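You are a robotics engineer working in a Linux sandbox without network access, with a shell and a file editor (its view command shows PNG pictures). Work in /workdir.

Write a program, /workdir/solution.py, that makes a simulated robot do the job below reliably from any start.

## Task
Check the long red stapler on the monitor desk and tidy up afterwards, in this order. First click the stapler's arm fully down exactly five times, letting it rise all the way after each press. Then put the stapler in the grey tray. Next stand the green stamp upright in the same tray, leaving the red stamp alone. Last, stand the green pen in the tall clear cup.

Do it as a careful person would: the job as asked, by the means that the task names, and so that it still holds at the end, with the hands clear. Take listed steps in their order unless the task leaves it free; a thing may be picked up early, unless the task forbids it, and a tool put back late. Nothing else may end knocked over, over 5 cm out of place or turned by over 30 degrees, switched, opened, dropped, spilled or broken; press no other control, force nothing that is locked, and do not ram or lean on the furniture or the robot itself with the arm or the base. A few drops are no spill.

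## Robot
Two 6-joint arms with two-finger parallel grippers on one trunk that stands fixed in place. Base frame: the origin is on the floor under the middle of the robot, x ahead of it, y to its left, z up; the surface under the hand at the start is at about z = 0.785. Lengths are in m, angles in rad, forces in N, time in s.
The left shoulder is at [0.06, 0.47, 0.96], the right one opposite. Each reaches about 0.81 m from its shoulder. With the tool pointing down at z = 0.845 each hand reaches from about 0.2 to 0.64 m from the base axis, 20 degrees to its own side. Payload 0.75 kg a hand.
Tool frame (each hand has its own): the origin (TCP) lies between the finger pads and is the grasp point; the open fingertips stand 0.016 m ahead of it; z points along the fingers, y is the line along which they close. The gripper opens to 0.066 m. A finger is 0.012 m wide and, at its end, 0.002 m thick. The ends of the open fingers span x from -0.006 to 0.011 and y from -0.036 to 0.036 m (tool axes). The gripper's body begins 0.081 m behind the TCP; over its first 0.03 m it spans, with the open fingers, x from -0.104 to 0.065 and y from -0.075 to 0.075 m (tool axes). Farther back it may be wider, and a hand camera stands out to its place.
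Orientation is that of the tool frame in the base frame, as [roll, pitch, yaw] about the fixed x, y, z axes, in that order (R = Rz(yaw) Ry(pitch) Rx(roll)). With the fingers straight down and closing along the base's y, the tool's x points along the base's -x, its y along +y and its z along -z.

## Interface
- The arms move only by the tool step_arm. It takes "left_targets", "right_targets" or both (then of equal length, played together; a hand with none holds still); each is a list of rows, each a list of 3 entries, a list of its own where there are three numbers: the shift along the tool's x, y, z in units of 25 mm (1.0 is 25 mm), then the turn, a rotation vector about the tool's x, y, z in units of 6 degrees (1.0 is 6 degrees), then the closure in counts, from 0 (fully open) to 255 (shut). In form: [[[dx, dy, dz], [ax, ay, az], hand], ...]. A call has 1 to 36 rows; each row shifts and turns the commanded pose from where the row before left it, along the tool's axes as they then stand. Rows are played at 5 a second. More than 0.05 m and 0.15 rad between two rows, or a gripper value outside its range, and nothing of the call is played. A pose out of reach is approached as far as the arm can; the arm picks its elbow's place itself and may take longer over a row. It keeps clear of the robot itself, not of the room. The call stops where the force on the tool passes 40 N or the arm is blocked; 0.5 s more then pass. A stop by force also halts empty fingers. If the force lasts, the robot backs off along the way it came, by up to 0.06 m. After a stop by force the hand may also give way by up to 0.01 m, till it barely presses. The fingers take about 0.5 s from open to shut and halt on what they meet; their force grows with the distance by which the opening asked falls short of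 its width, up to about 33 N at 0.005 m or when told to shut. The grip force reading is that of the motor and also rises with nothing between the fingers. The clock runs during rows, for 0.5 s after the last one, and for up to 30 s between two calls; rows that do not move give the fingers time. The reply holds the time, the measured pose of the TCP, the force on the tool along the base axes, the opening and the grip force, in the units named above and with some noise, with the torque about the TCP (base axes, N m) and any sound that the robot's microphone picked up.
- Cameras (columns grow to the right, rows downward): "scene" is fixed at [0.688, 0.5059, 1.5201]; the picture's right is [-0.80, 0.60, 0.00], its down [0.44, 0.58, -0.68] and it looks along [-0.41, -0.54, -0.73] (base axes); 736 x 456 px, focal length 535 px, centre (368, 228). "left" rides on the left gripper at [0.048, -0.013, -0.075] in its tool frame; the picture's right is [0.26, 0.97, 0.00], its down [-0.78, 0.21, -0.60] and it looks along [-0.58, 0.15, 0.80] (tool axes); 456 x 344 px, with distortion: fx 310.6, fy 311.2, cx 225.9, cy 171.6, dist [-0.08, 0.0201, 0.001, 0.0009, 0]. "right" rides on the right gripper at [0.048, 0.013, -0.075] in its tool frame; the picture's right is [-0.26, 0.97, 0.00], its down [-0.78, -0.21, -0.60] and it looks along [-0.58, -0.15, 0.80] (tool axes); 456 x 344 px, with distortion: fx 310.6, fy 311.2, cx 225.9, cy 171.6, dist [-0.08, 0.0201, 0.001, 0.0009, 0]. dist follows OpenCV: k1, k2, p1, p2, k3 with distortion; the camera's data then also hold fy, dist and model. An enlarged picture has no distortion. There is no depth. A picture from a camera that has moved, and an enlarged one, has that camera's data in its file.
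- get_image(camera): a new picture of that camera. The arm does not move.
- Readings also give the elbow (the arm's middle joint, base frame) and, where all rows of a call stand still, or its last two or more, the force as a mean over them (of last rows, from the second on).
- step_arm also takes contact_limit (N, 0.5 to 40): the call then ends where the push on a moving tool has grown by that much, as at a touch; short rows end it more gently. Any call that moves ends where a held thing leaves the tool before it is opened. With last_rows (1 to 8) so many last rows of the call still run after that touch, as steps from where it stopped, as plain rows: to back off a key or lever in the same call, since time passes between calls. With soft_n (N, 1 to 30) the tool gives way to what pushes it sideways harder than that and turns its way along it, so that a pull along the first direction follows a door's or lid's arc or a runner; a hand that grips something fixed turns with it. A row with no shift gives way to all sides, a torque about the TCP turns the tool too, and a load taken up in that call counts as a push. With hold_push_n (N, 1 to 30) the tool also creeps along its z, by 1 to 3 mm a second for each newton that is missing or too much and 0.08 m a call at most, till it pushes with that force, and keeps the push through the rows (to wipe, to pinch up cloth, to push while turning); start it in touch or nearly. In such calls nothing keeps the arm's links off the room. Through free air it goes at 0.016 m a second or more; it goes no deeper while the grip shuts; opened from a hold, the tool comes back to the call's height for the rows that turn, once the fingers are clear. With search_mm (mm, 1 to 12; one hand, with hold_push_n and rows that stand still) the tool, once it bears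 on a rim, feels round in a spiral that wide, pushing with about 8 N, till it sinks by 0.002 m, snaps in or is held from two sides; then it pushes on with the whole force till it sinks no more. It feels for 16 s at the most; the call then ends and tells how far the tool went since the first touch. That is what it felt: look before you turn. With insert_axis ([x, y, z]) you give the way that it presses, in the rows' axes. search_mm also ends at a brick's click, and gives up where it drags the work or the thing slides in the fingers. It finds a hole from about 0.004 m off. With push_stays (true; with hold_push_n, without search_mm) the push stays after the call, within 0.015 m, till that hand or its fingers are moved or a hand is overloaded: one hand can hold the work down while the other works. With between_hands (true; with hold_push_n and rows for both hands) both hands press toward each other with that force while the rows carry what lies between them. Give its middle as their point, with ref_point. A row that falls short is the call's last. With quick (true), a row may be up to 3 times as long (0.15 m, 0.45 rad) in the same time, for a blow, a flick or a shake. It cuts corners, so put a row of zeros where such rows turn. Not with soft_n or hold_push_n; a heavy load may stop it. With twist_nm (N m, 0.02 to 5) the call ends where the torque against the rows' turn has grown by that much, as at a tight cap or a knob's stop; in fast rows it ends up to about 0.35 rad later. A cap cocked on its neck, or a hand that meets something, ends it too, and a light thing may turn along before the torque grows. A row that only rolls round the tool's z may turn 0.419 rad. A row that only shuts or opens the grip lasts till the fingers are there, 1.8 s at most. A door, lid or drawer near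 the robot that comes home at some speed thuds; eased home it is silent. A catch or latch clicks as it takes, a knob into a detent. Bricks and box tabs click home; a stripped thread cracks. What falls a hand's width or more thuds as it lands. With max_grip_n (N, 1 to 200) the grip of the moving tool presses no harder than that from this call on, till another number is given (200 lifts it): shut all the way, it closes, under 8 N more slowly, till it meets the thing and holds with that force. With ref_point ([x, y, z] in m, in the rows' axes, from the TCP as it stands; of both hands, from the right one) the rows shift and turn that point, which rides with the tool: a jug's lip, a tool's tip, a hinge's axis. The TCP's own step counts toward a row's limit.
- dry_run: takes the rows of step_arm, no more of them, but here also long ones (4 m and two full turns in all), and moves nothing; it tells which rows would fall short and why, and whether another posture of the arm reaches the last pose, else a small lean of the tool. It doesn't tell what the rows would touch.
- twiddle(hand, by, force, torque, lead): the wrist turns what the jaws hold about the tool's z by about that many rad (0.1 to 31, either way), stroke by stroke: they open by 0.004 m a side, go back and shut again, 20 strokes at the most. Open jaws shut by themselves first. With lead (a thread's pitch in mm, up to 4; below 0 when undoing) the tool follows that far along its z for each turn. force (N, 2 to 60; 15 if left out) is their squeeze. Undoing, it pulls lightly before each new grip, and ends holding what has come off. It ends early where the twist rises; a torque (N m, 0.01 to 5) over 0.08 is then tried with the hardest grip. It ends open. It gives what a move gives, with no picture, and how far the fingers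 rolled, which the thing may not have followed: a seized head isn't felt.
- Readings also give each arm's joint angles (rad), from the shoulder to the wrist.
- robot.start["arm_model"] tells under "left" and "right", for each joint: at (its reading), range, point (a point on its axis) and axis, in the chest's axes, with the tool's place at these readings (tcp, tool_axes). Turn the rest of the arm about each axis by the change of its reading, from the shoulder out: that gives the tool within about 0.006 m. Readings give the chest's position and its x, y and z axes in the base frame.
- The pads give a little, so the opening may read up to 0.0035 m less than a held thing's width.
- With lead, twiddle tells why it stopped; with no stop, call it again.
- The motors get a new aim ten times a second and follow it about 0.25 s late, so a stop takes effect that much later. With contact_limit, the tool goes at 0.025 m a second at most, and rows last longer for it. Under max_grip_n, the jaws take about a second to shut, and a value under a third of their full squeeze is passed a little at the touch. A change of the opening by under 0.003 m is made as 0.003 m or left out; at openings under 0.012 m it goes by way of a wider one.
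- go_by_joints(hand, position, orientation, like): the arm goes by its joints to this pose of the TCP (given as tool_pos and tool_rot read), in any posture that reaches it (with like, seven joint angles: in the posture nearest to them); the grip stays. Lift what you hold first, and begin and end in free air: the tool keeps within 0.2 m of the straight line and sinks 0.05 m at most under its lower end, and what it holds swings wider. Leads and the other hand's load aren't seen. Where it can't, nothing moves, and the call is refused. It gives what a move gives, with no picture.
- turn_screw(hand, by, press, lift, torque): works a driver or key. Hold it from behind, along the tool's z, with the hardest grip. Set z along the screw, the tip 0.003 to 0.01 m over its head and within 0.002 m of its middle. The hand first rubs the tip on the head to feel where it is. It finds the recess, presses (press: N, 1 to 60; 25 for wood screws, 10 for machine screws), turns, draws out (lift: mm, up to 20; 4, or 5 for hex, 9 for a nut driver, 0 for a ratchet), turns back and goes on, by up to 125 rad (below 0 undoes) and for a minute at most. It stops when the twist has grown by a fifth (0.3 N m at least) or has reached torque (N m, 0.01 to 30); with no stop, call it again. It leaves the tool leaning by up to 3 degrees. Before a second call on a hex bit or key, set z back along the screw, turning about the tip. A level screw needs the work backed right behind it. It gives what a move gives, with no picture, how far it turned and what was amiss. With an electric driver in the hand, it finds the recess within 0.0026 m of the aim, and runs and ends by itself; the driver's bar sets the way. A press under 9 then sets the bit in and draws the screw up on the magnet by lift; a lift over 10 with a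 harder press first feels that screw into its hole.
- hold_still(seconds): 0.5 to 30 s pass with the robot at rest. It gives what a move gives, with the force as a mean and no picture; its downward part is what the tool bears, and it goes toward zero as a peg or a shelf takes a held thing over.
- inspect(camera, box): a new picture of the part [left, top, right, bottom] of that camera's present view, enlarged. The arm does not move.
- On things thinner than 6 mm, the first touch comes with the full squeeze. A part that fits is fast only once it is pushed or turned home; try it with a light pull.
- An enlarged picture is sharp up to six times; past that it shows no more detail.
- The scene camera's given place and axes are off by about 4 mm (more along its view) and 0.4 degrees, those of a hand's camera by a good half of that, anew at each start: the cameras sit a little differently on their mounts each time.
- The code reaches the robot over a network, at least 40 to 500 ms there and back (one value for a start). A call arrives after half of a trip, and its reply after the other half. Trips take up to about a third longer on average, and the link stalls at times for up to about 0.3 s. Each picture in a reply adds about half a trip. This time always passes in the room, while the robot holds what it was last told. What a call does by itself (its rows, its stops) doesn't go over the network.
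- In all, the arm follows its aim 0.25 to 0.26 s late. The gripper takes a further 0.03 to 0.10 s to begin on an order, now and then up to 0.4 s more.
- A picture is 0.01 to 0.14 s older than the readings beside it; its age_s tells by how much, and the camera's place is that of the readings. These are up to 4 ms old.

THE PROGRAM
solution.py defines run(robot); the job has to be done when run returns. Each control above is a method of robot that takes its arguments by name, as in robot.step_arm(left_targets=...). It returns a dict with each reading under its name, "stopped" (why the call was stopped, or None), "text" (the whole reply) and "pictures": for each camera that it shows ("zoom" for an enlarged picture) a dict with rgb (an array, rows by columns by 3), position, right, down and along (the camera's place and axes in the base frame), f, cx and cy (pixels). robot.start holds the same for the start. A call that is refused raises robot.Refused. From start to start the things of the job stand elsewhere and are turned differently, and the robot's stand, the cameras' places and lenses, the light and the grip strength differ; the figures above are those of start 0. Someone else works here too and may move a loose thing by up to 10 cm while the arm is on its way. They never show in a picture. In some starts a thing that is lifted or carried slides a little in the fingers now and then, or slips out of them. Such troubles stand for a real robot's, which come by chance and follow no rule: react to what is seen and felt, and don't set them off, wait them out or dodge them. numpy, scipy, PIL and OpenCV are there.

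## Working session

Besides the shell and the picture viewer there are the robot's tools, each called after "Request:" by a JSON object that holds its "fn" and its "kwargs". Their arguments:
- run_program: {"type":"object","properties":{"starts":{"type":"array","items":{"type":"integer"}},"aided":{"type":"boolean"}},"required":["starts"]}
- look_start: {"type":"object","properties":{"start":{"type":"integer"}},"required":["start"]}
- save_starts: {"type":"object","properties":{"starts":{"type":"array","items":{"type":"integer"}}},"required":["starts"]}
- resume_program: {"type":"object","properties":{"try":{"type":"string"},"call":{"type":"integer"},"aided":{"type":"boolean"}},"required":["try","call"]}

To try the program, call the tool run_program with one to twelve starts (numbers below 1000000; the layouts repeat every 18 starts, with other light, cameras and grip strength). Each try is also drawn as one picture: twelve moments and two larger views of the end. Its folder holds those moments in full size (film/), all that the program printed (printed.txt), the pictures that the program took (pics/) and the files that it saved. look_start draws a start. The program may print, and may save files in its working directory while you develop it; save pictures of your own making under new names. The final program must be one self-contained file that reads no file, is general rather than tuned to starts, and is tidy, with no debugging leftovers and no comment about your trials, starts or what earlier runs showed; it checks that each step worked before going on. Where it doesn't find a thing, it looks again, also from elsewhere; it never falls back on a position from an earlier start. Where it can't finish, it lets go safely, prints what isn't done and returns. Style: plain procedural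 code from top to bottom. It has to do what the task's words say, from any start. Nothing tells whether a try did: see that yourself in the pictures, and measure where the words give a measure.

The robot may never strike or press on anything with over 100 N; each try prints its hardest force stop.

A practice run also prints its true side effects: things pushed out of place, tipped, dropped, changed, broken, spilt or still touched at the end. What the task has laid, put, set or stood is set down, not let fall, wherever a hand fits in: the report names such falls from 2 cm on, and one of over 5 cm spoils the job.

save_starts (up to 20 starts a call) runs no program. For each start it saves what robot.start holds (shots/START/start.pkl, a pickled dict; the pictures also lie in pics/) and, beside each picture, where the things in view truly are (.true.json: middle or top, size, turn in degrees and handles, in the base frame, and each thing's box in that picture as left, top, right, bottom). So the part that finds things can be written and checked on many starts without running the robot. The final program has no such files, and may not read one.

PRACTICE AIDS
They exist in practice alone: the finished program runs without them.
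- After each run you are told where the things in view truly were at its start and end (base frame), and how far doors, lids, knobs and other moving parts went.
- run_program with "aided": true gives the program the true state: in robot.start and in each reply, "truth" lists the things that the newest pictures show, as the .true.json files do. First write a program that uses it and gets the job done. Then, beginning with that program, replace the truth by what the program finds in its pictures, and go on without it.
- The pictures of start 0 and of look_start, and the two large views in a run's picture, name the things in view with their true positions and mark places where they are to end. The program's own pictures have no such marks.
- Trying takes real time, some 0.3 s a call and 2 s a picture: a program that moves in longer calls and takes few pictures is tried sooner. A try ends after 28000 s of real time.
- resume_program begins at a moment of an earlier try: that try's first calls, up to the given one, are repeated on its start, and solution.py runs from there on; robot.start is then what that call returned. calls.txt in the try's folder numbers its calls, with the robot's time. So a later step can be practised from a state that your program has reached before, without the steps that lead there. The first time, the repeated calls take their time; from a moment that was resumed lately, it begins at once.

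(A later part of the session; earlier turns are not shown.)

Request:
{"fn": "run_program", "kwargs": {"starts": [137,138,139,140,141,142,143,144,145,146,147,148]}}

```text
start 137: the program ran to its end; ended at 377 s after 294 calls; force stops 0; side effects: none; picture: runs/026_start137/film.png
truly, at the start (base frame, m): stapler arm middle [0.404, -0.028, 0.826], turned to -0.0 degrees (shut 0.0, open 9.0); stapler middle [0.403, -0.028, 0.801], turned 12.0 degrees; scrap tray top [0.326, -0.183, 0.788], turned 2.0 degrees; passed stamp middle [0.51, -0.02, 0.82], turned -90.0 degrees; pen middle [0.218, 0.132, 0.79], turned -77.0 degrees; tall sample cup middle [0.35, 0.23, 0.828], turned -16.0 degrees; scrap tray middle [0.326, -0.183, 0.796], turned 2.0 degrees; computer power button middle [0.577, 0.185, 0.914], slid to -0.0 (shut 0.0, open 0.004); reject stamp middle [0.48, 0.25, 0.82], turned -90.0 degrees; tied cable bundle middle [0.626, 0.066, 0.799], turned -78.0 degrees; power adapter middle [0.615, -0.095, 0.801], turned -98.0 degrees; adapter cord middle [0.667, -0.254, 0.789]
truly, at the end (base frame, m): stapler arm middle [0.325, -0.149, 0.829], turned to -0.0 degrees (shut 0.0, open 9.0); stapler middle [0.324, -0.149, 0.804], turned 3.0 degrees; scrap tray top [0.326, -0.183, 0.788], turned 2.0 degrees; passed stamp middle [0.349, -0.227, 0.823], turned 2.0 degrees; pen middle [0.349, 0.241, 0.859], turned 90.0 degrees; tall sample cup middle [0.35, 0.23, 0.828], turned -16.0 degrees; scrap tray middle [0.326, -0.183, 0.796], turned 2.0 degrees; power adapter middle [0.615, -0.095, 0.801], turned -98.0 degrees; reject stamp middle [0.48, 0.25, 0.82], turned -90.0 degrees; computer power button middle [0.577, 0.185, 0.914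], slid to -0.0 (shut 0.0, open 0.004); computer monitor middle [0.685, 0.485, 1.062], turned -90.0 degrees; tied cable bundle middle [0.626, 0.066, 0.799], turned -78.0 degrees
truly, parts that move: stapler arm turns from 0 (shut) to 9 (open) degrees: -0 at the start, -0 to 9 on the way, -0 at the end; computer power button slides from 0 (shut) to 4 (open) mm: -0 at the start, -0 to -0 on the way, -0 at the end; melt flow tester start button slides from 0 (shut) to 4 (open) mm: -0 at the start, -0 to -0 on the way, -0 at the end; right desk outlet switch turns from 0 (shut) to 24 (open) degrees: 24 at the start, 24 to 24 on the way, 24 at the end; die plug knob slides from 0 (shut) to 35 (open) mm: 0 at the start, 0 to 0 on the way, 0 at the end
Trouble: the pen is not where it was.
Trouble: the pen is not where it was.
All done.

start 138: the program ran to its end; ended at 447 s after 330 calls; force stops 0; side effects: none; picture: runs/026_start138/film.png
truly, at the start (base frame, m): stapler arm middle [0.461, 0.073, 0.826], turned to -0.0 degrees (shut 0.0, open 9.0); stapler middle [0.462, 0.072, 0.801], turned 132.0 degrees; scrap tray top [0.36, -0.207, 0.788], turned 108.0 degrees; passed stamp middle [0.56, -0.02, 0.82], turned -90.0 degrees; pen middle [0.305, 0.148, 0.79], turned 166.0 degrees; tall sample cup middle [0.352, 0.085, 0.828], turned 9.0 degrees; scrap tray middle [0.36, -0.207, 0.796], turned 108.0 degrees; reject stamp middle [0.53, 0.25, 0.82], turned -90.0 degrees; computer power button middle [0.627, 0.185, 0.914], slid to -0.0 (shut 0.0, open 0.004); power adapter middle [0.665, -0.095, 0.801], turned -98.0 degrees; tied cable bundle middle [0.676, 0.066, 0.799], turned -78.0 degrees
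truly, at the end (base frame, m): stapler arm middle [0.394, -0.198, 0.829], turned to -0.0 degrees (shut 0.0, open 9.0); stapler middle [0.394, -0.196, 0.804], turned -72.0 degrees; scrap tray top [0.36, -0.207, 0.788], turned 108.0 degrees; passed stamp middle [0.318, -0.222, 0.823], turned -72.0 degrees; pen middle [0.349, 0.095, 0.859], turned 104.0 degrees; tall sample cup middle [0.352, 0.085, 0.828], turned 9.0 degrees; scrap tray middle [0.36, -0.207, 0.796], turned 108.0 degrees; power adapter middle [0.665, -0.095, 0.801], turned -98.0 degrees; adapter cord middle [0.717, -0.254, 0.789]; reject stamp middle [0.53, 0.25, 0.82], turned -90.0 degrees
truly, parts that move: stapler arm turns from 0 (shut) to 9 (open) degrees: -0 at the start, -0 to 9 on the way, -0 at the end; computer power button slides from 0 (shut) to 4 (open) mm: -0 at the start, -0 to -0 on the way, -0 at the end; melt flow tester start button slides from 0 (shut) to 4 (open) mm: -0 at the start, -0 to -0 on the way, -0 at the end; melt flow tester heat button slides from 0 (shut) to 4 (open) mm: -0 at the start, -0 to -0 on the way, -0 at the end; right desk outlet switch turns from 0 (shut) to 24 (open) degrees: 24 at the start, 24 to 24 on the way, 24 at the end; melt flow tester purge button slides from 0 (shut) to 4 (open) mm: -0 at the start, -0 to -0 on the way, -0 at the end; melt flow bench drawer slides from 0 (shut) to 410 (open) mm: 0 at the start, 0 to 0 on the way, 0 at the end
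Trouble: the stapler's arm was not felt on its stop.
All done.

start 139: the program ran to its end; ended at 412 s after 296 calls; force stops 0; side effects: none; picture: runs/026_start139/film.png
truly, at the start (base frame, m): stapler arm middle [0.492, 0.096, 0.826], turned to -0.0 degrees (shut 0.0, open 9.0); stapler middle [0.493, 0.096, 0.801], turned -169.0 degrees; scrap tray top [0.357, -0.247, 0.788], turned -105.0 degrees; passed stamp middle [0.56, -0.02, 0.82], turned -90.0 degrees; pen middle [0.304, 0.117, 0.79], turned 164.0 degrees; tall sample cup middle [0.46, 0.236, 0.828], turned -139.0 degrees; scrap tray middle [0.357, -0.247, 0.796], turned -105.0 degrees; reject stamp middle [0.53, 0.25, 0.82], turned -90.0 degrees; computer power button middle [0.627, 0.185, 0.914], slid to -0.0 (shut 0.0, open 0.004); power adapter middle [0.665, -0.095, 0.801], turned -98.0 degrees
truly, at the end (base frame, m): stapler arm middle [0.39, -0.257, 0.829], turned to -0.0 degrees (shut 0.0, open 9.0); stapler middle [0.391, -0.256, 0.804], turned -106.0 degrees; passed stamp middle [0.339, -0.201, 0.823], turned -105.0 degrees; pen middle [0.466, 0.243, 0.86], turned 49.0 degrees; tall sample cup middle [0.46, 0.236, 0.828], turned -139.0 degrees; scrap tray middle [0.357, -0.247, 0.796], turned -105.0 degrees; power adapter middle [0.665, -0.095, 0.801], turned -98.0 degrees; reject stamp middle [0.53, 0.25, 0.82], turned -90.0 degrees; computer monitor middle [0.735, 0.485, 1.062], turned -90.0 degrees; adapter cord middle [0.717, -0.254, 0.789]; computer power button middle [0.627, 0.185, 0.914], slid to -0.0 (shut 0.0, open 0.004)
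truly, parts that move: stapler arm turns from 0 (shut) to 9 (open) degrees: -0 at the start, -0 to 9 on the way, -0 at the end; computer power button slides from 0 (shut) to 4 (open) mm: -0 at the start, -0 to -0 on the way, -0 at the end; melt flow tester start button slides from 0 (shut) to 4 (open) mm: -0 at the start, -0 to -0 on the way, -0 at the end; melt flow tester heat button slides from 0 (shut) to 4 (open) mm: -0 at the start, -0 to -0 on the way, -0 at the end; melt flow tester purge button slides from 0 (shut) to 4 (open) mm: -0 at the start, -0 to -0 on the way, -0 at the end; melt flow bench drawer slides from 0 (shut) to 410 (open) mm: 0 at the start, 0 to 0 on the way, 0 at the end; right desk outlet switch turns from 0 (shut) to 24 (open) degrees: 24 at the start, 24 to 24 on the way, 24 at the end
All done.

start 140: the program ran to its end; ended at 493 s after 307 calls; force stops 0; side effects: none; picture: runs/026_start140/film.png
truly, at the start (base frame, m): stapler arm middle [0.488, -0.045, 0.826], turned to -0.0 degrees (shut 0.0, open 9.0); stapler middle [0.487, -0.045, 0.801], turned -5.0 degrees; scrap tray top [0.428, -0.201, 0.788], turned 165.0 degrees; passed stamp middle [0.61, 0.03, 0.82], turned -90.0 degrees; pen middle [0.326, 0.099, 0.79], turned -89.0 degrees; tall sample cup middle [0.489, 0.235, 0.828], turned 0.0 degrees; scrap tray middle [0.428, -0.201, 0.796], turned 165.0 degrees; reject stamp middle [0.58, 0.3, 0.82], turned -90.0 degrees
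truly, at the end (base frame, m): stapler arm middle [0.438, -0.171, 0.829], turned to -0.0 degrees (shut 0.0, open 9.0); stapler middle [0.437, -0.171, 0.804], turned -14.0 degrees; scrap tray top [0.428, -0.201, 0.788], turned 166.0 degrees; passed stamp middle [0.457, -0.256, 0.823], turned 166.0 degrees; pen middle [0.484, 0.226, 0.859], turned -125.0 degrees; tall sample cup middle [0.489, 0.235, 0.828], turned 0.0 degrees; die plug knob middle [0.563, -0.494, 1.052], slid to 0.0 (shut 0.0, open 0.035); melt flow tester start button middle [0.419, -0.542, 0.847], slid to -0.0 (shut 0.0, open 0.004); melt flow tester heat button middle [0.419, -0.576, 0.847], slid to -0.0 (shut 0.0, open 0.004); scrap tray middle [0.428, -0.201, 0.796], turned 166.0 degrees; melt flow tester cut button middle [0.419, -0.644, 0.847], slid to -0.0 (shut 0.0, open 0.004); melt flow tester power switch middle [0.419, -0.677, 0.846], turned to -0.0 degrees (shut 0.0, open 24.0)
truly, parts that move: stapler arm turns from 0 (shut) to 9 (open) degrees: -0 at the start, -0 to 9 on the way, -0 at the end; die plug knob slides from 0 (shut) to 35 (open) mm: 0 at the start, 0 to 0 on the way, 0 at the end; computer power button slides from 0 (shut) to 4 (open) mm: -0 at the start, -0 to -0 on the way, -0 at the end; melt flow tester start button slides from 0 (shut) to 4 (open) mm: -0 at the start, -0 to -0 on the way, -0 at the end; melt flow tester heat button slides from 0 (shut) to 4 (open) mm: -0 at the start, -0 to -0 on the way, -0 at the end; melt flow bench drawer slides from 0 (shut) to 410 (open) mm: 0 at the start, 0 to 0 on the way, 0 at the end; right desk outlet switch turns from 0 (shut) to 24 (open) degrees: 24 at the start, 24 to 24 on the way, 24 at the end; melt flow tester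 cut button slides from 0 (shut) to 4 (open) mm: -0 at the start, -0 to -0 on the way, -0 at the end
All done.

start 141: the program ran to its end; ended at 414 s after 250 calls; force stops 0; side effects: none; picture: runs/026_start141/film.png
truly, at the start (base frame, m): stapler arm middle [0.438, 0.047, 0.826], turned to -0.0 degrees (shut 0.0, open 9.0); stapler middle [0.438, 0.046, 0.801], turned 86.0 degrees; scrap tray top [0.35, -0.222, 0.788], turned -31.0 degrees; passed stamp middle [0.56, -0.07, 0.82], turned -90.0 degrees; pen middle [0.333, 0.19, 0.79], turned -33.0 degrees; tall sample cup middle [0.38, 0.081, 0.828], turned 87.0 degrees; scrap tray middle [0.35, -0.222, 0.796], turned -31.0 degrees; reject stamp middle [0.53, 0.2, 0.82], turned -90.0 degrees; computer power button middle [0.627, 0.135, 0.914], slid to -0.0 (shut 0.0, open 0.004); power adapter middle [0.665, -0.145, 0.801], turned -98.0 degrees
truly, at the end (base frame, m): stapler arm middle [0.367, -0.193, 0.829], turned to -0.0 degrees (shut 0.0, open 9.0); stapler middle [0.368, -0.193, 0.804], turned 149.0 degrees; scrap tray top [0.35, -0.222, 0.788], turned -31.0 degrees; passed stamp middle [0.344, -0.27, 0.823], turned 149.0 degrees; pen middle [0.382, 0.09, 0.86], turned 65.0 degrees; tall sample cup middle [0.38, 0.081, 0.828], turned 87.0 degrees; scrap tray middle [0.35, -0.222, 0.796], turned -31.0 degrees; power adapter middle [0.665, -0.145, 0.801], turned -98.0 degrees; computer power button middle [0.627, 0.135, 0.914], slid to -0.0 (shut 0.0, open 0.004); tied cable bundle middle [0.676, 0.016, 0.799], turned -78.0 degrees; reject stamp middle [0.53, 0.2, 0.82], turned -90.0 degrees; adapter cord middle [0.717, -0.304, 0.789]
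truly, parts that move: stapler arm turns from 0 (shut) to 9 (open) degrees: -0 at the start, -0 to 9 on the way, -0 at the end; computer power button slides from 0 (shut) to 4 (open) mm: -0 at the start, -0 to -0 on the way, -0 at the end; melt flow tester start button slides from 0 (shut) to 4 (open) mm: -0 at the start, -0 to -0 on the way, -0 at the end; right desk outlet switch turns from 0 (shut) to 24 (open) degrees: 24 at the start, 24 to 24 on the way, 24 at the end; die plug knob slides from 0 (shut) to 35 (open) mm: 0 at the start, 0 to 0 on the way, 0 at the end
All done.

start 142: the program ran to its end; ended at 546 s after 353 calls; force stops 0; side effects: none; picture: runs/026_start142/film.png
truly, at the start (base frame, m): stapler arm middle [0.471, 0.011, 0.826], turned to -0.0 degrees (shut 0.0, open 9.0); stapler middle [0.471, 0.01, 0.801], turned 106.0 degrees; scrap tray top [0.406, -0.214, 0.788], turned -144.0 degrees; passed stamp middle [0.61, 0.03, 0.82], turned -90.0 degrees; pen middle [0.43, 0.172, 0.79], turned -70.0 degrees; tall sample cup middle [0.527, 0.286, 0.828], turned 169.0 degrees; scrap tray middle [0.406, -0.214, 0.796], turned -144.0 degrees; reject stamp middle [0.58, 0.3, 0.82], turned -90.0 degrees; computer power button middle [0.677, 0.235, 0.914], slid to -0.0 (shut 0.0, open 0.004)
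truly, at the end (base frame, m): stapler arm middle [0.428, -0.243, 0.829], turned to -0.0 degrees (shut 0.0, open 9.0); stapler middle [0.427, -0.244, 0.804], turned 37.0 degrees; scrap tray top [0.41, -0.212, 0.788], turned -144.0 degrees; passed stamp middle [0.416, -0.152, 0.823], turned -143.0 degrees; pen middle [0.521, 0.295, 0.86], turned 105.0 degrees; tall sample cup middle [0.527, 0.286, 0.828], turned 169.0 degrees; scrap tray middle [0.41, -0.212, 0.796], turned -144.0 degrees; reject stamp middle [0.58, 0.3, 0.82], turned -90.0 degrees; power adapter middle [0.715, -0.045, 0.801], turned -98.0 degrees; computer power button middle [0.677, 0.235, 0.914], slid to -0.0 (shut 0.0, open 0.004); computer monitor middle [0.785, 0.535, 1.062], turned -90.0 degrees; adapter cord middle [0.767, -0.204, 0.789]
truly, parts that move: stapler arm turns from 0 (shut) to 9 (open) degrees: -0 at the start, -0 to 9 on the way, -0 at the end; computer power button slides from 0 (shut) to 4 (open) mm: -0 at the start, -0 to -0 on the way, -0 at the end; die plug knob slides from 0 (shut) to 35 (open) mm: 0 at the start, 0 to 0 on the way, 0 at the end; melt flow tester start button slides from 0 (shut) to 4 (open) mm: -0 at the start, -0 to -0 on the way, -0 at the end; melt flow tester heat button slides from 0 (shut) to 4 (open) mm: -0 at the start, -0 to -0 on the way, -0 at the end; melt flow tester purge button slides from 0 (shut) to 4 (open) mm: -0 at the start, -0 to -0 on the way, -0 at the end; melt flow bench drawer slides from 0 (shut) to 410 (open) mm: 0 at the start, 0 to 0 on the way, 0 at the end; melt flow tester cut button slides from 0 (shut) to 4 (open) mm: -0 at the start, -0 to -0 on the way, -0 at the end
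All done.

start 143: the program ran to its end; ended at 542 s after 370 calls; force stops 0; side effects: none; picture: runs/026_start143/film.png
truly, at the start (base frame, m): stapler arm middle [0.453, 0.013, 0.826], turned to -0.0 degrees (shut 0.0, open 9.0); stapler middle [0.454, 0.012, 0.801], turned 141.0 degrees; scrap tray top [0.416, -0.195, 0.788], turned 47.0 degrees; passed stamp middle [0.56, -0.02, 0.82], turned -90.0 degrees; pen middle [0.289, 0.035, 0.79], turned 80.0 degrees; tall sample cup middle [0.41, 0.122, 0.828], turned -59.0 degrees; scrap tray middle [0.416, -0.195, 0.796], turned 47.0 degrees; reject stamp middle [0.53, 0.25, 0.82], turned -90.0 degrees; computer power button middle [0.627, 0.185, 0.914], slid to -0.0 (shut 0.0, open 0.004); power adapter middle [0.665, -0.095, 0.801], turned -98.0 degrees; adapter cord middle [0.717, -0.254, 0.789]
truly, at the end (base frame, m): stapler arm middle [0.394, -0.172, 0.829], turned to -0.0 degrees (shut 0.0, open 9.0); stapler middle [0.393, -0.173, 0.804], turned 47.0 degrees; scrap tray top [0.416, -0.195, 0.788], turned 47.0 degrees; passed stamp middle [0.478, -0.195, 0.823], turned -133.0 degrees; pen middle [0.401, 0.12, 0.86], turned 176.0 degrees; tall sample cup middle [0.41, 0.122, 0.828], turned -59.0 degrees; scrap tray middle [0.416, -0.195, 0.796], turned 47.0 degrees; power adapter middle [0.665, -0.095, 0.801], turned -98.0 degrees; reject stamp middle [0.53, 0.25, 0.82], turned -90.0 degrees; adapter cord middle [0.717, -0.254, 0.789]; computer power button middle [0.627, 0.185, 0.914], slid to -0.0 (shut 0.0, open 0.004)
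truly, parts that move: stapler arm turns from 0 (shut) to 9 (open) degrees: -0 at the start, -0 to 9 on the way, -0 at the end; computer power button slides from 0 (shut) to 4 (open) mm: -0 at the start, -0 to -0 on the way, -0 at the end; die plug knob slides from 0 (shut) to 35 (open) mm: 0 at the start, 0 to 0 on the way, 0 at the end; melt flow tester start button slides from 0 (shut) to 4 (open) mm: -0 at the start, -0 to -0 on the way, -0 at the end; right desk outlet switch turns from 0 (shut) to 24 (open) degrees: 24 at the start, 24 to 24 on the way, 24 at the end
All done.

start 144: the program ran to its end; ended at 449 s after 310 calls; force stops 0; side effects: none; picture: runs/026_start144/film.png
truly, at the start (base frame, m): stapler arm middle [0.43, 0.045, 0.826], turned to -0.0 degrees (shut 0.0, open 9.0); stapler middle [0.431, 0.045, 0.801], turned -166.0 degrees; scrap tray top [0.316, -0.136, 0.788], turned 102.0 degrees; passed stamp middle [0.56, 0.03, 0.82], turned -90.0 degrees; pen middle [0.431, 0.227, 0.79], turned -89.0 degrees; tall sample cup middle [0.383, 0.149, 0.828], turned -108.0 degrees; scrap tray middle [0.316, -0.136, 0.796], turned 102.0 degrees; reject stamp middle [0.53, 0.3, 0.82], turned -90.0 degrees; computer power button middle [0.627, 0.235, 0.914], slid to -0.0 (shut 0.0, open 0.004); power adapter middle [0.665, -0.045, 0.801], turned -98.0 degrees; tied cable bundle middle [0.676, 0.116, 0.799], turned -78.0 degrees
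truly, at the end (base frame, m): stapler arm middle [0.35, -0.13, 0.829], turned to -0.0 degrees (shut 0.0, open 9.0); stapler middle [0.35, -0.129, 0.804], turned -78.0 degrees; passed stamp middle [0.283, -0.181, 0.823], turned -79.0 degrees; pen middle [0.391, 0.156, 0.859], turned -148.0 degrees; tall sample cup middle [0.383, 0.149, 0.828], turned -108.0 degrees; scrap tray middle [0.316, -0.136, 0.796], turned 102.0 degrees; power adapter middle [0.665, -0.045, 0.801], turned -98.0 degrees; reject stamp middle [0.53, 0.3, 0.82], turned -90.0 degrees; computer power button middle [0.627, 0.235, 0.914], slid to -0.0 (shut 0.0, open 0.004)
truly, parts that move: stapler arm turns from 0 (shut) to 9 (open) degrees: -0 at the start, -0 to 9 on the way, -0 at the end; computer power button slides from 0 (shut) to 4 (open) mm: -0 at the start, -0 to -0 on the way, -0 at the end; die plug knob slides from 0 (shut) to 35 (open) mm: 0 at the start, 0 to 0 on the way, 0 at the end; melt flow tester start button slides from 0 (shut) to 4 (open) mm: -0 at the start, -0 to -0 on the way, -0 at the end; melt flow tester heat button slides from 0 (shut) to 4 (open) mm: -0 at the start, -0 to -0 on the way, -0 at the end; right desk outlet switch turns from 0 (shut) to 24 (open) degrees: 24 at the start, 24 to 24 on the way, 24 at the end
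All done.

start 145: the program ran to its end; ended at 510 s after 352 calls; force stops 0; side effects: none; picture: runs/026_start145/film.png
truly, at the start (base frame, m): stapler arm middle [0.474, 0.143, 0.826], turned to -0.0 degrees (shut 0.0, open 9.0); stapler middle [0.474, 0.144, 0.801], turned -107.0 degrees; scrap tray top [0.359, -0.178, 0.788], turned -41.0 degrees; passed stamp middle [0.56, 0.03, 0.82], turned -90.0 degrees; pen middle [0.308, 0.183, 0.79], turned -131.0 degrees; tall sample cup middle [0.419, 0.267, 0.828], turned 56.0 degrees; scrap tray middle [0.359, -0.178, 0.796], turned -41.0 degrees; reject stamp middle [0.53, 0.3, 0.82], turned -90.0 degrees; computer power button middle [0.627, 0.235, 0.914], slid to -0.0 (shut 0.0, open 0.004)
truly, at the end (base frame, m): stapler arm middle [0.381, -0.151, 0.829], turned to -0.0 degrees (shut 0.0, open 9.0); stapler middle [0.382, -0.152, 0.804], turned 140.0 degrees; passed stamp middle [0.36, -0.238, 0.823], turned 139.0 degrees; pen middle [0.419, 0.277, 0.859], turned 77.0 degrees; tall sample cup middle [0.419, 0.267, 0.828], turned 56.0 degrees; scrap tray middle [0.359, -0.178, 0.796], turned -41.0 degrees; reject stamp middle [0.53, 0.3, 0.82], turned -90.0 degrees; power adapter middle [0.665, -0.045, 0.801], turned -98.0 degrees; computer power button middle [0.627, 0.235, 0.914], slid to -0.0 (shut 0.0, open 0.004); computer monitor middle [0.735, 0.535, 1.062], turned -90.0 degrees
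truly, parts that move: stapler arm turns from 0 (shut) to 9 (open) degrees: -0 at the start, -0 to 9 on the way, -0 at the end; computer power button slides from 0 (shut) to 4 (open) mm: -0 at the start, -0 to -0 on the way, -0 at the end; die plug knob slides from 0 (shut) to 35 (open) mm: 0 at the start, 0 to 0 on the way, 0 at the end; melt flow tester start button slides from 0 (shut) to 4 (open) mm: -0 at the start, -0 to -0 on the way, -0 at the end; melt flow tester heat button slides from 0 (shut) to 4 (open) mm: -0 at the start, -0 to -0 on the way, -0 at the end; right desk outlet switch turns from 0 (shut) to 24 (open) degrees: 24 at the start, 24 to 24 on the way, 24 at the end
All done.

start 146: the program ran to its end; ended at 471 s after 265 calls; force stops 0; side effects: none; picture: runs/026_start146/film.png
truly, at the start (base frame, m): stapler arm middle [0.404, -0.024, 0.826], turned to -0.0 degrees (shut 0.0, open 9.0); stapler middle [0.405, -0.024, 0.801], turned -176.0 degrees; scrap tray top [0.449, -0.26, 0.788], turned 112.0 degrees; passed stamp middle [0.56, -0.02, 0.82], turned -90.0 degrees; pen middle [0.388, 0.238, 0.79], turned 89.0 degrees; tall sample cup middle [0.433, 0.061, 0.828], turned -90.0 degrees; scrap tray middle [0.449, -0.26, 0.796], turned 112.0 degrees; computer power button middle [0.627, 0.185, 0.914], slid to -0.0 (shut 0.0, open 0.004); reject stamp middle [0.53, 0.25, 0.82], turned -90.0 degrees; power adapter middle [0.665, -0.095, 0.801], turned -98.0 degrees; die plug knob middle [0.513, -0.544, 1.052], slid to 0.0 (shut 0.0, open 0.035)
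truly, at the end (base frame, m): stapler arm middle [0.417, -0.272, 0.829], turned to -0.0 degrees (shut 0.0, open 9.0); stapler middle [0.418, -0.273, 0.804], turned 112.0 degrees; scrap tray top [0.449, -0.26, 0.788], turned 112.0 degrees; passed stamp middle [0.483, -0.226, 0.823], turned 112.0 degrees; pen middle [0.423, 0.058, 0.86], turned -166.0 degrees; tall sample cup middle [0.433, 0.061, 0.828], turned -90.0 degrees; scrap tray middle [0.449, -0.26, 0.796], turned 112.0 degrees; die plug knob middle [0.513, -0.544, 1.052], slid to 0.0 (shut 0.0, open 0.035); power adapter middle [0.665, -0.095, 0.801], turned -98.0 degrees; adapter cord middle [0.717, -0.254, 0.789]; reject stamp middle [0.53, 0.25, 0.82], turned -90.0 degrees; computer power button middle [0.627, 0.185, 0.914], slid to -0.0 (shut 0.0, open 0.004)
truly, parts that move: stapler arm turns from 0 (shut) to 9 (open) degrees: -0 at the start, -0 to 9 on the way, -0 at the end; computer power button slides from 0 (shut) to 4 (open) mm: -0 at the start, -0 to -0 on the way, -0 at the end; die plug knob slides from 0 (shut) to 35 (open) mm: 0 at the start, 0 to 0 on the way, 0 at the end; melt flow tester start button slides from 0 (shut) to 4 (open) mm: -0 at the start, -0 to -0 on the way, -0 at the end; right desk outlet switch turns from 0 (shut) to 24 (open) degrees: 24 at the start, 24 to 24 on the way, 24 at the end
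All done.

start 147: the program ran to its end; ended at 390 s after 274 calls; force stops 0; side effects: none; picture: runs/026_start147/film.png
truly, at the start (base frame, m): stapler arm middle [0.275, -0.014, 0.826], turned to -0.0 degrees (shut 0.0, open 9.0); stapler middle [0.274, -0.014, 0.801], turned 16.0 degrees; scrap tray top [0.409, -0.203, 0.788], turned 164.0 degrees; passed stamp middle [0.51, -0.02, 0.82], turned -90.0 degrees; pen middle [0.278, 0.172, 0.79], turned -6.0 degrees; tall sample cup middle [0.395, 0.068, 0.828], turned 114.0 degrees; scrap tray middle [0.409, -0.203, 0.796], turned 164.0 degrees; computer power button middle [0.577, 0.185, 0.914], slid to -0.0 (shut 0.0, open 0.004); reject stamp middle [0.48, 0.25, 0.82], turned -90.0 degrees; power adapter middle [0.615, -0.095, 0.801], turned -98.0 degrees; tied cable bundle middle [0.626, 0.066, 0.799], turned -78.0 degrees; adapter cord middle [0.667, -0.254, 0.789]
truly, at the end (base frame, m): stapler arm middle [0.421, -0.173, 0.829], turned to -0.0 degrees (shut 0.0, open 9.0); stapler middle [0.42, -0.172, 0.804], turned -16.0 degrees; scrap tray top [0.41, -0.202, 0.788], turned 164.0 degrees; passed stamp middle [0.436, -0.256, 0.823], turned 164.0 degrees; pen middle [0.39, 0.059, 0.859], turned -115.0 degrees; tall sample cup middle [0.395, 0.068, 0.828], turned 114.0 degrees; scrap tray middle [0.41, -0.202, 0.796], turned 164.0 degrees; power adapter middle [0.615, -0.095, 0.801], turned -98.0 degrees; reject stamp middle [0.48, 0.25, 0.82], turned -90.0 degrees; adapter cord middle [0.667, -0.254, 0.789]; computer power button middle [0.577, 0.185, 0.914], slid to -0.0 (shut 0.0, open 0.004)
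truly, parts that move: stapler arm turns from 0 (shut) to 9 (open) degrees: -0 at the start, -0 to 9 on the way, -0 at the end; computer power button slides from 0 (shut) to 4 (open) mm: -0 at the start, -0 to -0 on the way, -0 at the end; melt flow tester start button slides from 0 (shut) to 4 (open) mm: -0 at the start, -0 to -0 on the way, -0 at the end; right desk outlet switch turns from 0 (shut) to 24 (open) degrees: 24 at the start, 24 to 24 on the way, 24 at the end
All done.

start 148: the program ran to its end; ended at 385 s after 244 calls; force stops 0; side effects: none; picture: runs/026_start148/film.png
truly, at the start (base frame, m): stapler arm middle [0.4, 0.002, 0.826], turned to -0.0 degrees (shut 0.0, open 9.0); stapler middle [0.4, 0.003, 0.801], turned -100.0 degrees; scrap tray top [0.369, -0.236, 0.788], turned 64.0 degrees; passed stamp middle [0.56, -0.02, 0.82], turned -90.0 degrees; pen middle [0.376, 0.213, 0.79], turned 136.0 degrees; tall sample cup middle [0.474, 0.042, 0.828], turned 76.0 degrees; scrap tray middle [0.369, -0.236, 0.796], turned 64.0 degrees; reject stamp middle [0.53, 0.25, 0.82], turned -90.0 degrees; computer power button middle [0.627, 0.185, 0.914], slid to -0.0 (shut 0.0, open 0.004); power adapter middle [0.665, -0.095, 0.801], turned -98.0 degrees
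truly, at the end (base frame, m): stapler arm middle [0.401, -0.25, 0.829], turned to -0.0 degrees (shut 0.0, open 9.0); stapler middle [0.4, -0.251, 0.804], turned 64.0 degrees; scrap tray top [0.369, -0.236, 0.788], turned 64.0 degrees; passed stamp middle [0.329, -0.217, 0.823], turned 65.0 degrees; pen middle [0.465, 0.046, 0.859], turned 138.0 degrees; tall sample cup middle [0.474, 0.042, 0.828], turned 76.0 degrees; scrap tray middle [0.369, -0.236, 0.796], turned 64.0 degrees; power adapter middle [0.665, -0.095, 0.801], turned -98.0 degrees; adapter cord middle [0.717, -0.254, 0.789]; reject stamp middle [0.53, 0.25, 0.82], turned -90.0 degrees; computer power button middle [0.627, 0.185, 0.914], slid to -0.0 (shut 0.0, open 0.004)
truly, parts that move: stapler arm turns from 0 (shut) to 9 (open) degrees: -0 at the start, -0 to 9 on the way, -0 at the end; computer power button slides from 0 (shut) to 4 (open) mm: -0 at the start, -0 to -0 on the way, -0 at the end; melt flow tester start button slides from 0 (shut) to 4 (open) mm: -0 at the start, -0 to -0 on the way, -0 at the end; melt flow tester heat button slides from 0 (shut) to 4 (open) mm: -0 at the start, -0 to -0 on the way, -0 at the end; melt flow tester purge button slides from 0 (shut) to 4 (open) mm: -0 at the start, -0 to -0 on the way, -0 at the end; melt flow bench drawer slides from 0 (shut) to 410 (open) mm: 0 at the start, 0 to 0 on the way, 0 at the end; right desk outlet switch turns from 0 (shut) to 24 (open) degrees: 24 at the start, 24 to 24 on the way, 24 at the end
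All done.
```

```bash
cd /workdir && for s in 137 138 139 140 141 142 143 144 145 146 147 148; do echo -n "$s: "; awk 'NR>=36 && NR<=145 {printf "%s", ($4=="inspect"?".":($4=="step_arm"?"S":"?"))}' runs/026_start$s/calls.txt; echo; done; awk 'BEGIN{n=0} {if($4=="inspect")n++; if(NR>38 && NR<125) printf "%s:%s:%s ", $1,$2,($4=="inspect"?"p" n:"S")}' runs/026_start138/calls.txt
```

```text
137: .......SS..SS.SSSSSS.SSSSSSS.SSSSS.SSSS.SSSSSSSS.SSS...SS..SSSS.SSSSSSSSS...S.SS....SSSSSS....SSSSSSSSSSS.....
138: .......SS..SS.SSSSSSSSSS...S..SS.SSSSSSSS.SSSSSS.SSSSSSS.SSSSSS.SSS...SS..SSSS.SSSSSSSS...SSSS...SSSSSSS...SSS
139: .......SS..SSS.SSSSSSS.SSSSSSS.SSSS.SSSS.SSSS.SSS...SS..SS.SSSSSSSSS...SSS...SSSSSS...SSSSSSSSS...SSS...SSSS.S
140: ......SS..SSSS.SSSSSSS.SSSSS.SSSS.SSSS.SSSSS.SSS...SS..SSSS.SSSSSSSSS...S.SSS....SSSSS....SSSSSSSSSSS.....SSS.
141: .......SS..SSSSS.SSSSSSS.SSSSS.SSSS.SSSS.SSSS.SSS...SSS..SSSS.SSSSSSS...S.SSS.....SSSSSS....SSSSSSSSS.....SS..
142: ......SS..SS.SSSSSSS.SSSS.SSSSSSS.SSSSS.SSSSS.SSS...SSS..SSSS.SSSSSSS...SSS...SSSSSSSS...SSSSSSSSS...SSS..SS.S
143: ......SS..SSSS.SSSSSSS.SSSSS.SSSSSSS.SSSSS.SSSSS.SSS...SSS..SSSS.SSSSSSSSS...SSSS...SSSSSSS...SSSSSSSSSSSSSS..
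144: ......SS..SSS.SSSSSSS.SSSSSSSS.SSSSSSSS.SSSSS.SSSSSSS.SSS...SSS..SSSS.SSSSSSSS...S.SSSS....SSSSSS....SSSSSSSSS
145: ........SS..SSSSS.SSSSSSS.SSSSS.SSSS.SSSS.SSSS.SSS...SS..SSSS.SSSSSSSS...SS...SSSSSSSS...SSSSSSSSSSSSSS...SSS.
146: .........SS..SSS.SSSSSS.SSSS.SSSSSS.SSSSS.SSSSSSS.SSS...SS..SSSS.SSSSSSSSS...S.SS....SSSSSS....SSSSSSSSSSS....
147: .............SS..SSS.SSSSSSS.SSSS.SSSS.SSSS.SSSSSS.SSS.....SSS..SSSS.SSSSSS...S.SS.....SSSSSS....SSSSSSSSSSSS.
148: .......SS..SSS.SSSSSS.SSSS.SSSS.SSSS.SSSS.SSS...SSSS..SS.SSSSSSSSS...S..SSS....SSS....SSSSSSSSSSSS.....SS..S.S
39:47.6:p29 40:47.8:p30 41:47.9:p31 42:48.1:p32 43:50.2:S 44:55.6:S 45:55.7:p33 46:55.9:p34 47:57.4:S 48:59.9:S 49:60.0:p35 50:61.6:S 51:63.7:S 52:65.1:S 53:66.2:S 54:67.4:S 55:68.6:S 56:71.7:S 57:73.7:S 58:79.1:S 59:81.3:S 60:81.3:p36 61:81.6:p37 62:81.8:p38 63:87.5:S 64:87.5:p39 65:87.9:p40 66:89.4:S 67:92.1:S 68:92.2:p41 69:93.8:S 70:95.8:S 71:96.9:S 72:98.1:S 73:100.5:S 74:102.2:S 75:103.4:S 76:104.5:S 77:104.6:p42 78:106.2:S 79:108.2:S 80:109.3:S 81:110.5:S 82:112.9:S 83:114.0:S 84:114.1:p43 85:115.7:S 86:117.7:S 87:118.8:S 88:120.0:S 89:122.2:S 90:123.3:S 91:124.5:S 92:124.5:p44 93:126.2:S 94:128.1:S 95:129.3:S 96:130.4:S 97:131.6:S 98:133.9:S 99:134.0:p45 100:135.9:S 101:141.1:S 102:142.9:S 103:143.0:p46 104:143.2:p47 105:143.4:p48 106:146.1:S 107:151.3:S 108:151.4:p49 109:151.5:p50 110:153.8:S 111:155.0:S 112:156.1:S 113:157.5:S 114:157.6:p51 115:159.4:S 116:160.6:S 117:161.8:S 118:162.9:S 119:164.1:S 120:165.3:S 121:166.2:S 122:168.4:S 123:168.4:p52 124:168.5:p53 
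```

View /workdir/runs/026_start138/film.png

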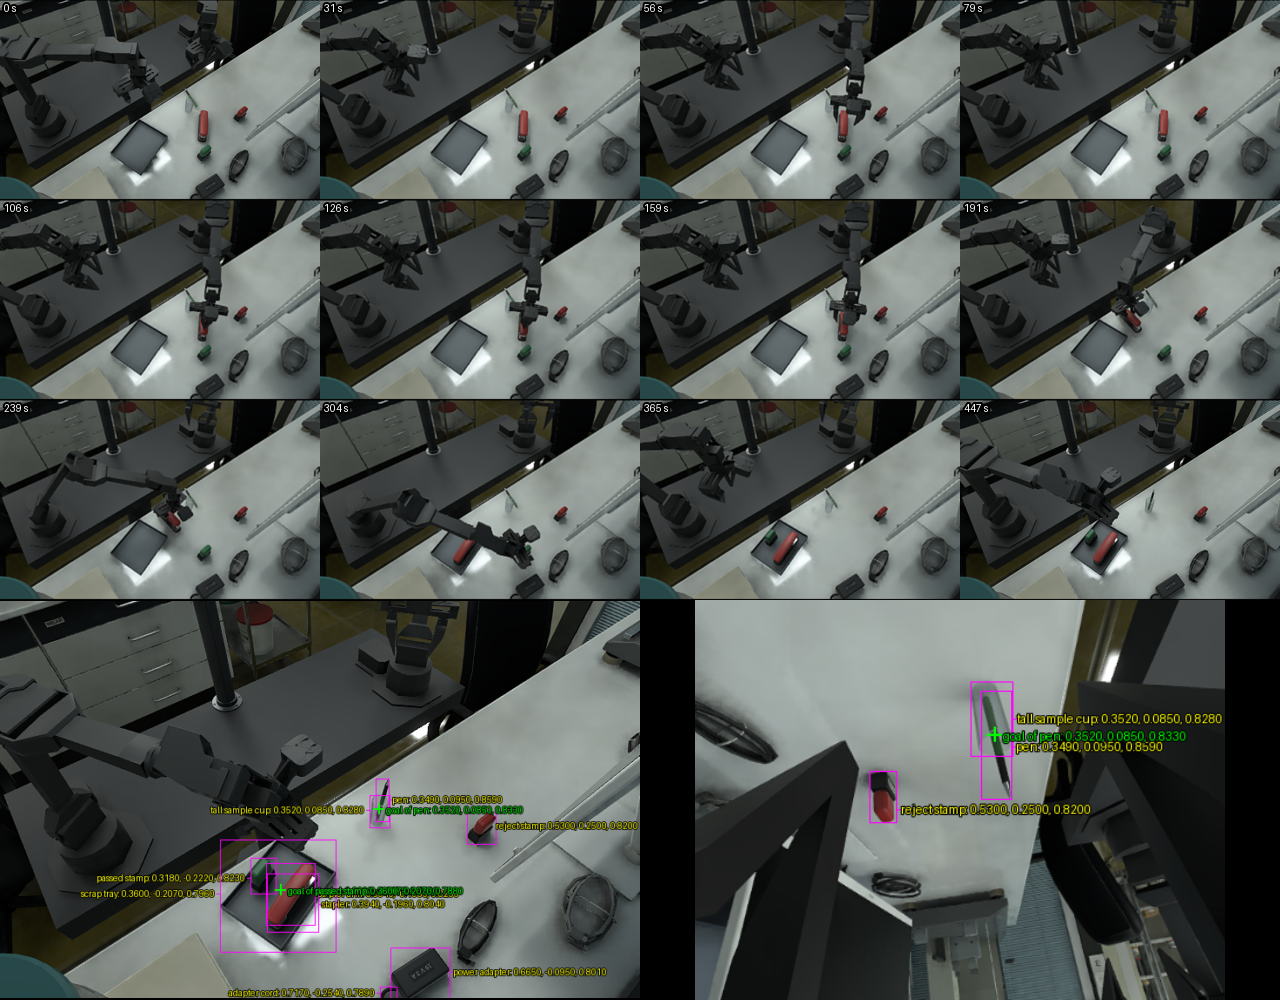

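```bash
cd /workdir && cat > solution.py <<'EOF'
def run(robot):
    print({k: robot.start[k] for k in ("clock", "left_tool_pos", "left_wrist_force")})
EOF
```

```text
(no output)
```

Request:
{"fn": "resume_program", "kwargs": {"try": "026_start138", "call": 55}}

```text
start 138: the program ran to its end; ended at 69 s after 0 calls; force stops 0; side effects: stapler arm is still touched; picture: runs/027_start138/film.png
truly, at the start (base frame, m): stapler arm middle [0.461, 0.073, 0.826], turned to -0.0 degrees (shut 0.0, open 9.0); stapler middle [0.462, 0.072, 0.801], turned 132.0 degrees; scrap tray top [0.36, -0.207, 0.788], turned 108.0 degrees; passed stamp middle [0.56, -0.02, 0.82], turned -90.0 degrees; pen middle [0.305, 0.148, 0.79], turned 166.0 degrees; tall sample cup middle [0.352, 0.085, 0.828], turned 9.0 degrees; scrap tray middle [0.36, -0.207, 0.796], turned 108.0 degrees; reject stamp middle [0.53, 0.25, 0.82], turned -90.0 degrees; computer power button middle [0.627, 0.185, 0.914], slid to -0.0 (shut 0.0, open 0.004); power adapter middle [0.665, -0.095, 0.801], turned -98.0 degrees; tied cable bundle middle [0.676, 0.066, 0.799], turned -78.0 degrees
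truly, at the end (base frame, m): stapler arm middle [0.462, 0.071, 0.817], turned to 9.0 degrees (shut 0.0, open 9.0); stapler middle [0.462, 0.072, 0.801], turned 133.0 degrees; scrap tray top [0.36, -0.207, 0.788], turned 108.0 degrees; passed stamp middle [0.56, -0.02, 0.82], turned -90.0 degrees; pen middle [0.305, 0.148, 0.79], turned 166.0 degrees; tall sample cup middle [0.352, 0.085, 0.828], turned 9.0 degrees; tied cable bundle middle [0.676, 0.066, 0.799], turned -78.0 degrees; power adapter middle [0.665, -0.095, 0.801], turned -98.0 degrees; computer power button middle [0.627, 0.185, 0.914], slid to -0.0 (shut 0.0, open 0.004); reject stamp middle [0.53, 0.25, 0.82], turned -90.0 degrees; scrap tray middle [0.36, -0.207, 0.796], turned 108.0 degrees; adapter cord middle [0.717, -0.254, 0.789]; tied data lead middle [0.789, 0.282, 0.805], turned -78.0 degrees
truly, parts that move: stapler arm turns from 0 (shut) to 9 (open) degrees: -0 at the start, -0 to 9 on the way, 9 at the end; computer power button slides from 0 (shut) to 4 (open) mm: -0 at the start, -0 to -0 on the way, -0 at the end
{'clock': 68.6, 'left_tool_pos': [0.5002, 0.0327, 0.8434], 'left_wrist_force': [6.9, -8.0, 11.0]}
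```

Request:
{"fn": "resume_program", "kwargs": {"try": "026_start138", "call": 54}}

```text
start 138: the program ran to its end; ended at 67 s after 0 calls; force stops 0; side effects: stapler arm is still touched; picture: runs/028_start138/film.png
truly, at the start (base frame, m): stapler arm middle [0.461, 0.073, 0.826], turned to -0.0 degrees (shut 0.0, open 9.0); stapler middle [0.462, 0.072, 0.801], turned 132.0 degrees; scrap tray top [0.36, -0.207, 0.788], turned 108.0 degrees; passed stamp middle [0.56, -0.02, 0.82], turned -90.0 degrees; pen middle [0.305, 0.148, 0.79], turned 166.0 degrees; tall sample cup middle [0.352, 0.085, 0.828], turned 9.0 degrees; scrap tray middle [0.36, -0.207, 0.796], turned 108.0 degrees; reject stamp middle [0.53, 0.25, 0.82], turned -90.0 degrees; computer power button middle [0.627, 0.185, 0.914], slid to -0.0 (shut 0.0, open 0.004); power adapter middle [0.665, -0.095, 0.801], turned -98.0 degrees; tied cable bundle middle [0.676, 0.066, 0.799], turned -78.0 degrees
truly, at the end (base frame, m): stapler arm middle [0.462, 0.072, 0.817], turned to 8.8 degrees (shut 0.0, open 9.0); stapler middle [0.462, 0.072, 0.801], turned 133.0 degrees; scrap tray top [0.36, -0.207, 0.788], turned 108.0 degrees; passed stamp middle [0.56, -0.02, 0.82], turned -90.0 degrees; pen middle [0.305, 0.148, 0.79], turned 166.0 degrees; tall sample cup middle [0.352, 0.085, 0.828], turned 9.0 degrees; tied cable bundle middle [0.676, 0.066, 0.799], turned -78.0 degrees; computer power button middle [0.627, 0.185, 0.914], slid to -0.0 (shut 0.0, open 0.004); power adapter middle [0.665, -0.095, 0.801], turned -98.0 degrees; reject stamp middle [0.53, 0.25, 0.82], turned -90.0 degrees; scrap tray middle [0.36, -0.207, 0.796], turned 108.0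 degrees; adapter cord middle [0.717, -0.254, 0.789]; tied data lead middle [0.789, 0.282, 0.805], turned -78.0 degrees
truly, parts that move: stapler arm turns from 0 (shut) to 9 (open) degrees: -0 at the start, -0 to 8.8 on the way, 8.8 at the end; computer power button slides from 0 (shut) to 4 (open) mm: -0 at the start, -0 to -0 on the way, -0 at the end
{'clock': 67.4, 'left_tool_pos': [0.4995, 0.0335, 0.8442], 'left_wrist_force': [2.5, -3.9, 8.5]}
```

Request:
{"fn": "resume_program", "kwargs": {"try": "026_start138", "call": 53}}

```text
start 138: the program ran to its end; ended at 66 s after 0 calls; force stops 0; side effects: stapler arm is still touched; picture: runs/029_start138/film.png
truly, at the start (base frame, m): stapler arm middle [0.461, 0.073, 0.826], turned to -0.0 degrees (shut 0.0, open 9.0); stapler middle [0.462, 0.072, 0.801], turned 132.0 degrees; scrap tray top [0.36, -0.207, 0.788], turned 108.0 degrees; passed stamp middle [0.56, -0.02, 0.82], turned -90.0 degrees; pen middle [0.305, 0.148, 0.79], turned 166.0 degrees; tall sample cup middle [0.352, 0.085, 0.828], turned 9.0 degrees; scrap tray middle [0.36, -0.207, 0.796], turned 108.0 degrees; reject stamp middle [0.53, 0.25, 0.82], turned -90.0 degrees; computer power button middle [0.627, 0.185, 0.914], slid to -0.0 (shut 0.0, open 0.004); power adapter middle [0.665, -0.095, 0.801], turned -98.0 degrees; tied cable bundle middle [0.676, 0.066, 0.799], turned -78.0 degrees
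truly, at the end (base frame, m): stapler arm middle [0.462, 0.072, 0.818], turned to 8.1 degrees (shut 0.0, open 9.0); stapler middle [0.462, 0.072, 0.801], turned 133.0 degrees; scrap tray top [0.36, -0.207, 0.788], turned 108.0 degrees; passed stamp middle [0.56, -0.02, 0.82], turned -90.0 degrees; pen middle [0.305, 0.148, 0.79], turned 166.0 degrees; tall sample cup middle [0.352, 0.085, 0.828], turned 9.0 degrees; tied cable bundle middle [0.676, 0.066, 0.799], turned -78.0 degrees; computer power button middle [0.627, 0.185, 0.914], slid to -0.0 (shut 0.0, open 0.004); power adapter middle [0.665, -0.095, 0.801], turned -98.0 degrees; reject stamp middle [0.53, 0.25, 0.82], turned -90.0 degrees; scrap tray middle [0.36, -0.207, 0.796], turned 108.0 degrees; adapter cord middle [0.717, -0.254, 0.789]; tied data lead middle [0.789, 0.282, 0.805], turned -78.0 degrees
truly, parts that move: stapler arm turns from 0 (shut) to 9 (open) degrees: -0 at the start, -0 to 8.1 on the way, 8.1 at the end; computer power button slides from 0 (shut) to 4 (open) mm: -0 at the start, -0 to -0 on the way, -0 at the end
{'clock': 66.2, 'left_tool_pos': [0.4983, 0.0348, 0.8458], 'left_wrist_force': [-7.3, 6.3, 6.6]}
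```

Request:
{"fn": "resume_program", "kwargs": {"try": "026_start138", "call": 52}}

```text
start 138: the program ran to its end; ended at 65 s after 0 calls; force stops 0; side effects: stapler arm is still touched; picture: runs/030_start138/film.png
truly, at the start (base frame, m): stapler arm middle [0.461, 0.073, 0.826], turned to -0.0 degrees (shut 0.0, open 9.0); stapler middle [0.462, 0.072, 0.801], turned 132.0 degrees; scrap tray top [0.36, -0.207, 0.788], turned 108.0 degrees; passed stamp middle [0.56, -0.02, 0.82], turned -90.0 degrees; pen middle [0.305, 0.148, 0.79], turned 166.0 degrees; tall sample cup middle [0.352, 0.085, 0.828], turned 9.0 degrees; scrap tray middle [0.36, -0.207, 0.796], turned 108.0 degrees; reject stamp middle [0.53, 0.25, 0.82], turned -90.0 degrees; computer power button middle [0.627, 0.185, 0.914], slid to -0.0 (shut 0.0, open 0.004); power adapter middle [0.665, -0.095, 0.801], turned -98.0 degrees; tied cable bundle middle [0.676, 0.066, 0.799], turned -78.0 degrees
truly, at the end (base frame, m): stapler arm middle [0.462, 0.072, 0.819], turned to 7.2 degrees (shut 0.0, open 9.0); stapler middle [0.462, 0.072, 0.801], turned 133.0 degrees; scrap tray top [0.36, -0.207, 0.788], turned 108.0 degrees; passed stamp middle [0.56, -0.02, 0.82], turned -90.0 degrees; pen middle [0.305, 0.148, 0.79], turned 166.0 degrees; tall sample cup middle [0.352, 0.085, 0.828], turned 9.0 degrees; tied cable bundle middle [0.676, 0.066, 0.799], turned -78.0 degrees; computer power button middle [0.627, 0.185, 0.914], slid to -0.0 (shut 0.0, open 0.004); power adapter middle [0.665, -0.095, 0.801], turned -98.0 degrees; reject stamp middle [0.53, 0.25, 0.82], turned -90.0 degrees; scrap tray middle [0.36, -0.207, 0.796], turned 108.0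 degrees; adapter cord middle [0.717, -0.254, 0.789]; tied data lead middle [0.789, 0.282, 0.805], turned -78.0 degrees
truly, parts that move: stapler arm turns from 0 (shut) to 9 (open) degrees: -0 at the start, -0 to 7.2 on the way, 7.2 at the end; computer power button slides from 0 (shut) to 4 (open) mm: -0 at the start, -0 to -0 on the way, -0 at the end
{'clock': 65.1, 'left_tool_pos': [0.4978, 0.0354, 0.8476], 'left_wrist_force': [-10.5, 8.7, 5.7]}
```

Request:
{"fn": "resume_program", "kwargs": {"try": "026_start138", "call": 51}}

```text
start 138: the program ran to its end; ended at 64 s after 0 calls; force stops 0; side effects: stapler arm is still touched; picture: runs/031_start138/film.png
truly, at the start (base frame, m): stapler arm middle [0.461, 0.073, 0.826], turned to -0.0 degrees (shut 0.0, open 9.0); stapler middle [0.462, 0.072, 0.801], turned 132.0 degrees; scrap tray top [0.36, -0.207, 0.788], turned 108.0 degrees; passed stamp middle [0.56, -0.02, 0.82], turned -90.0 degrees; pen middle [0.305, 0.148, 0.79], turned 166.0 degrees; tall sample cup middle [0.352, 0.085, 0.828], turned 9.0 degrees; scrap tray middle [0.36, -0.207, 0.796], turned 108.0 degrees; reject stamp middle [0.53, 0.25, 0.82], turned -90.0 degrees; computer power button middle [0.627, 0.185, 0.914], slid to -0.0 (shut 0.0, open 0.004); power adapter middle [0.665, -0.095, 0.801], turned -98.0 degrees; tied cable bundle middle [0.676, 0.066, 0.799], turned -78.0 degrees
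truly, at the end (base frame, m): stapler arm middle [0.462, 0.072, 0.82], turned to 6.4 degrees (shut 0.0, open 9.0); stapler middle [0.462, 0.072, 0.801], turned 133.0 degrees; scrap tray top [0.36, -0.207, 0.788], turned 108.0 degrees; passed stamp middle [0.56, -0.02, 0.82], turned -90.0 degrees; pen middle [0.305, 0.148, 0.79], turned 166.0 degrees; tall sample cup middle [0.352, 0.085, 0.828], turned 9.0 degrees; tied cable bundle middle [0.676, 0.066, 0.799], turned -78.0 degrees; computer power button middle [0.627, 0.185, 0.914], slid to -0.0 (shut 0.0, open 0.004); power adapter middle [0.665, -0.095, 0.801], turned -98.0 degrees; reject stamp middle [0.53, 0.25, 0.82], turned -90.0 degrees; scrap tray middle [0.36, -0.207, 0.796], turned 108.0 degrees; adapter cord middle [0.717, -0.254, 0.789]; tied data lead middle [0.789, 0.282, 0.805], turned -78.0 degrees
truly, parts that move: stapler arm turns from 0 (shut) to 9 (open) degrees: -0 at the start, -0 to 6.4 on the way, 6.4 at the end; computer power button slides from 0 (shut) to 4 (open) mm: -0 at the start, -0 to -0 on the way, -0 at the end
{'clock': 63.7, 'left_tool_pos': [0.4969, 0.0365, 0.8494], 'left_wrist_force': [-15.1, 13.3, 4.6]}
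```

```bash
cd /workdir && cp dev/solution_025.py solution.py && cmp solution.py runs/026_start138/solution.py && echo restored
```

```text
restored
```

```bash
cd /workdir && cat > solution.py <<'EOF'
def run(robot):
    print({k: robot.start[k] for k in ("clock", "left_tool_pos", "left_wrist_force")})
EOF
```

```text
(no output)
```

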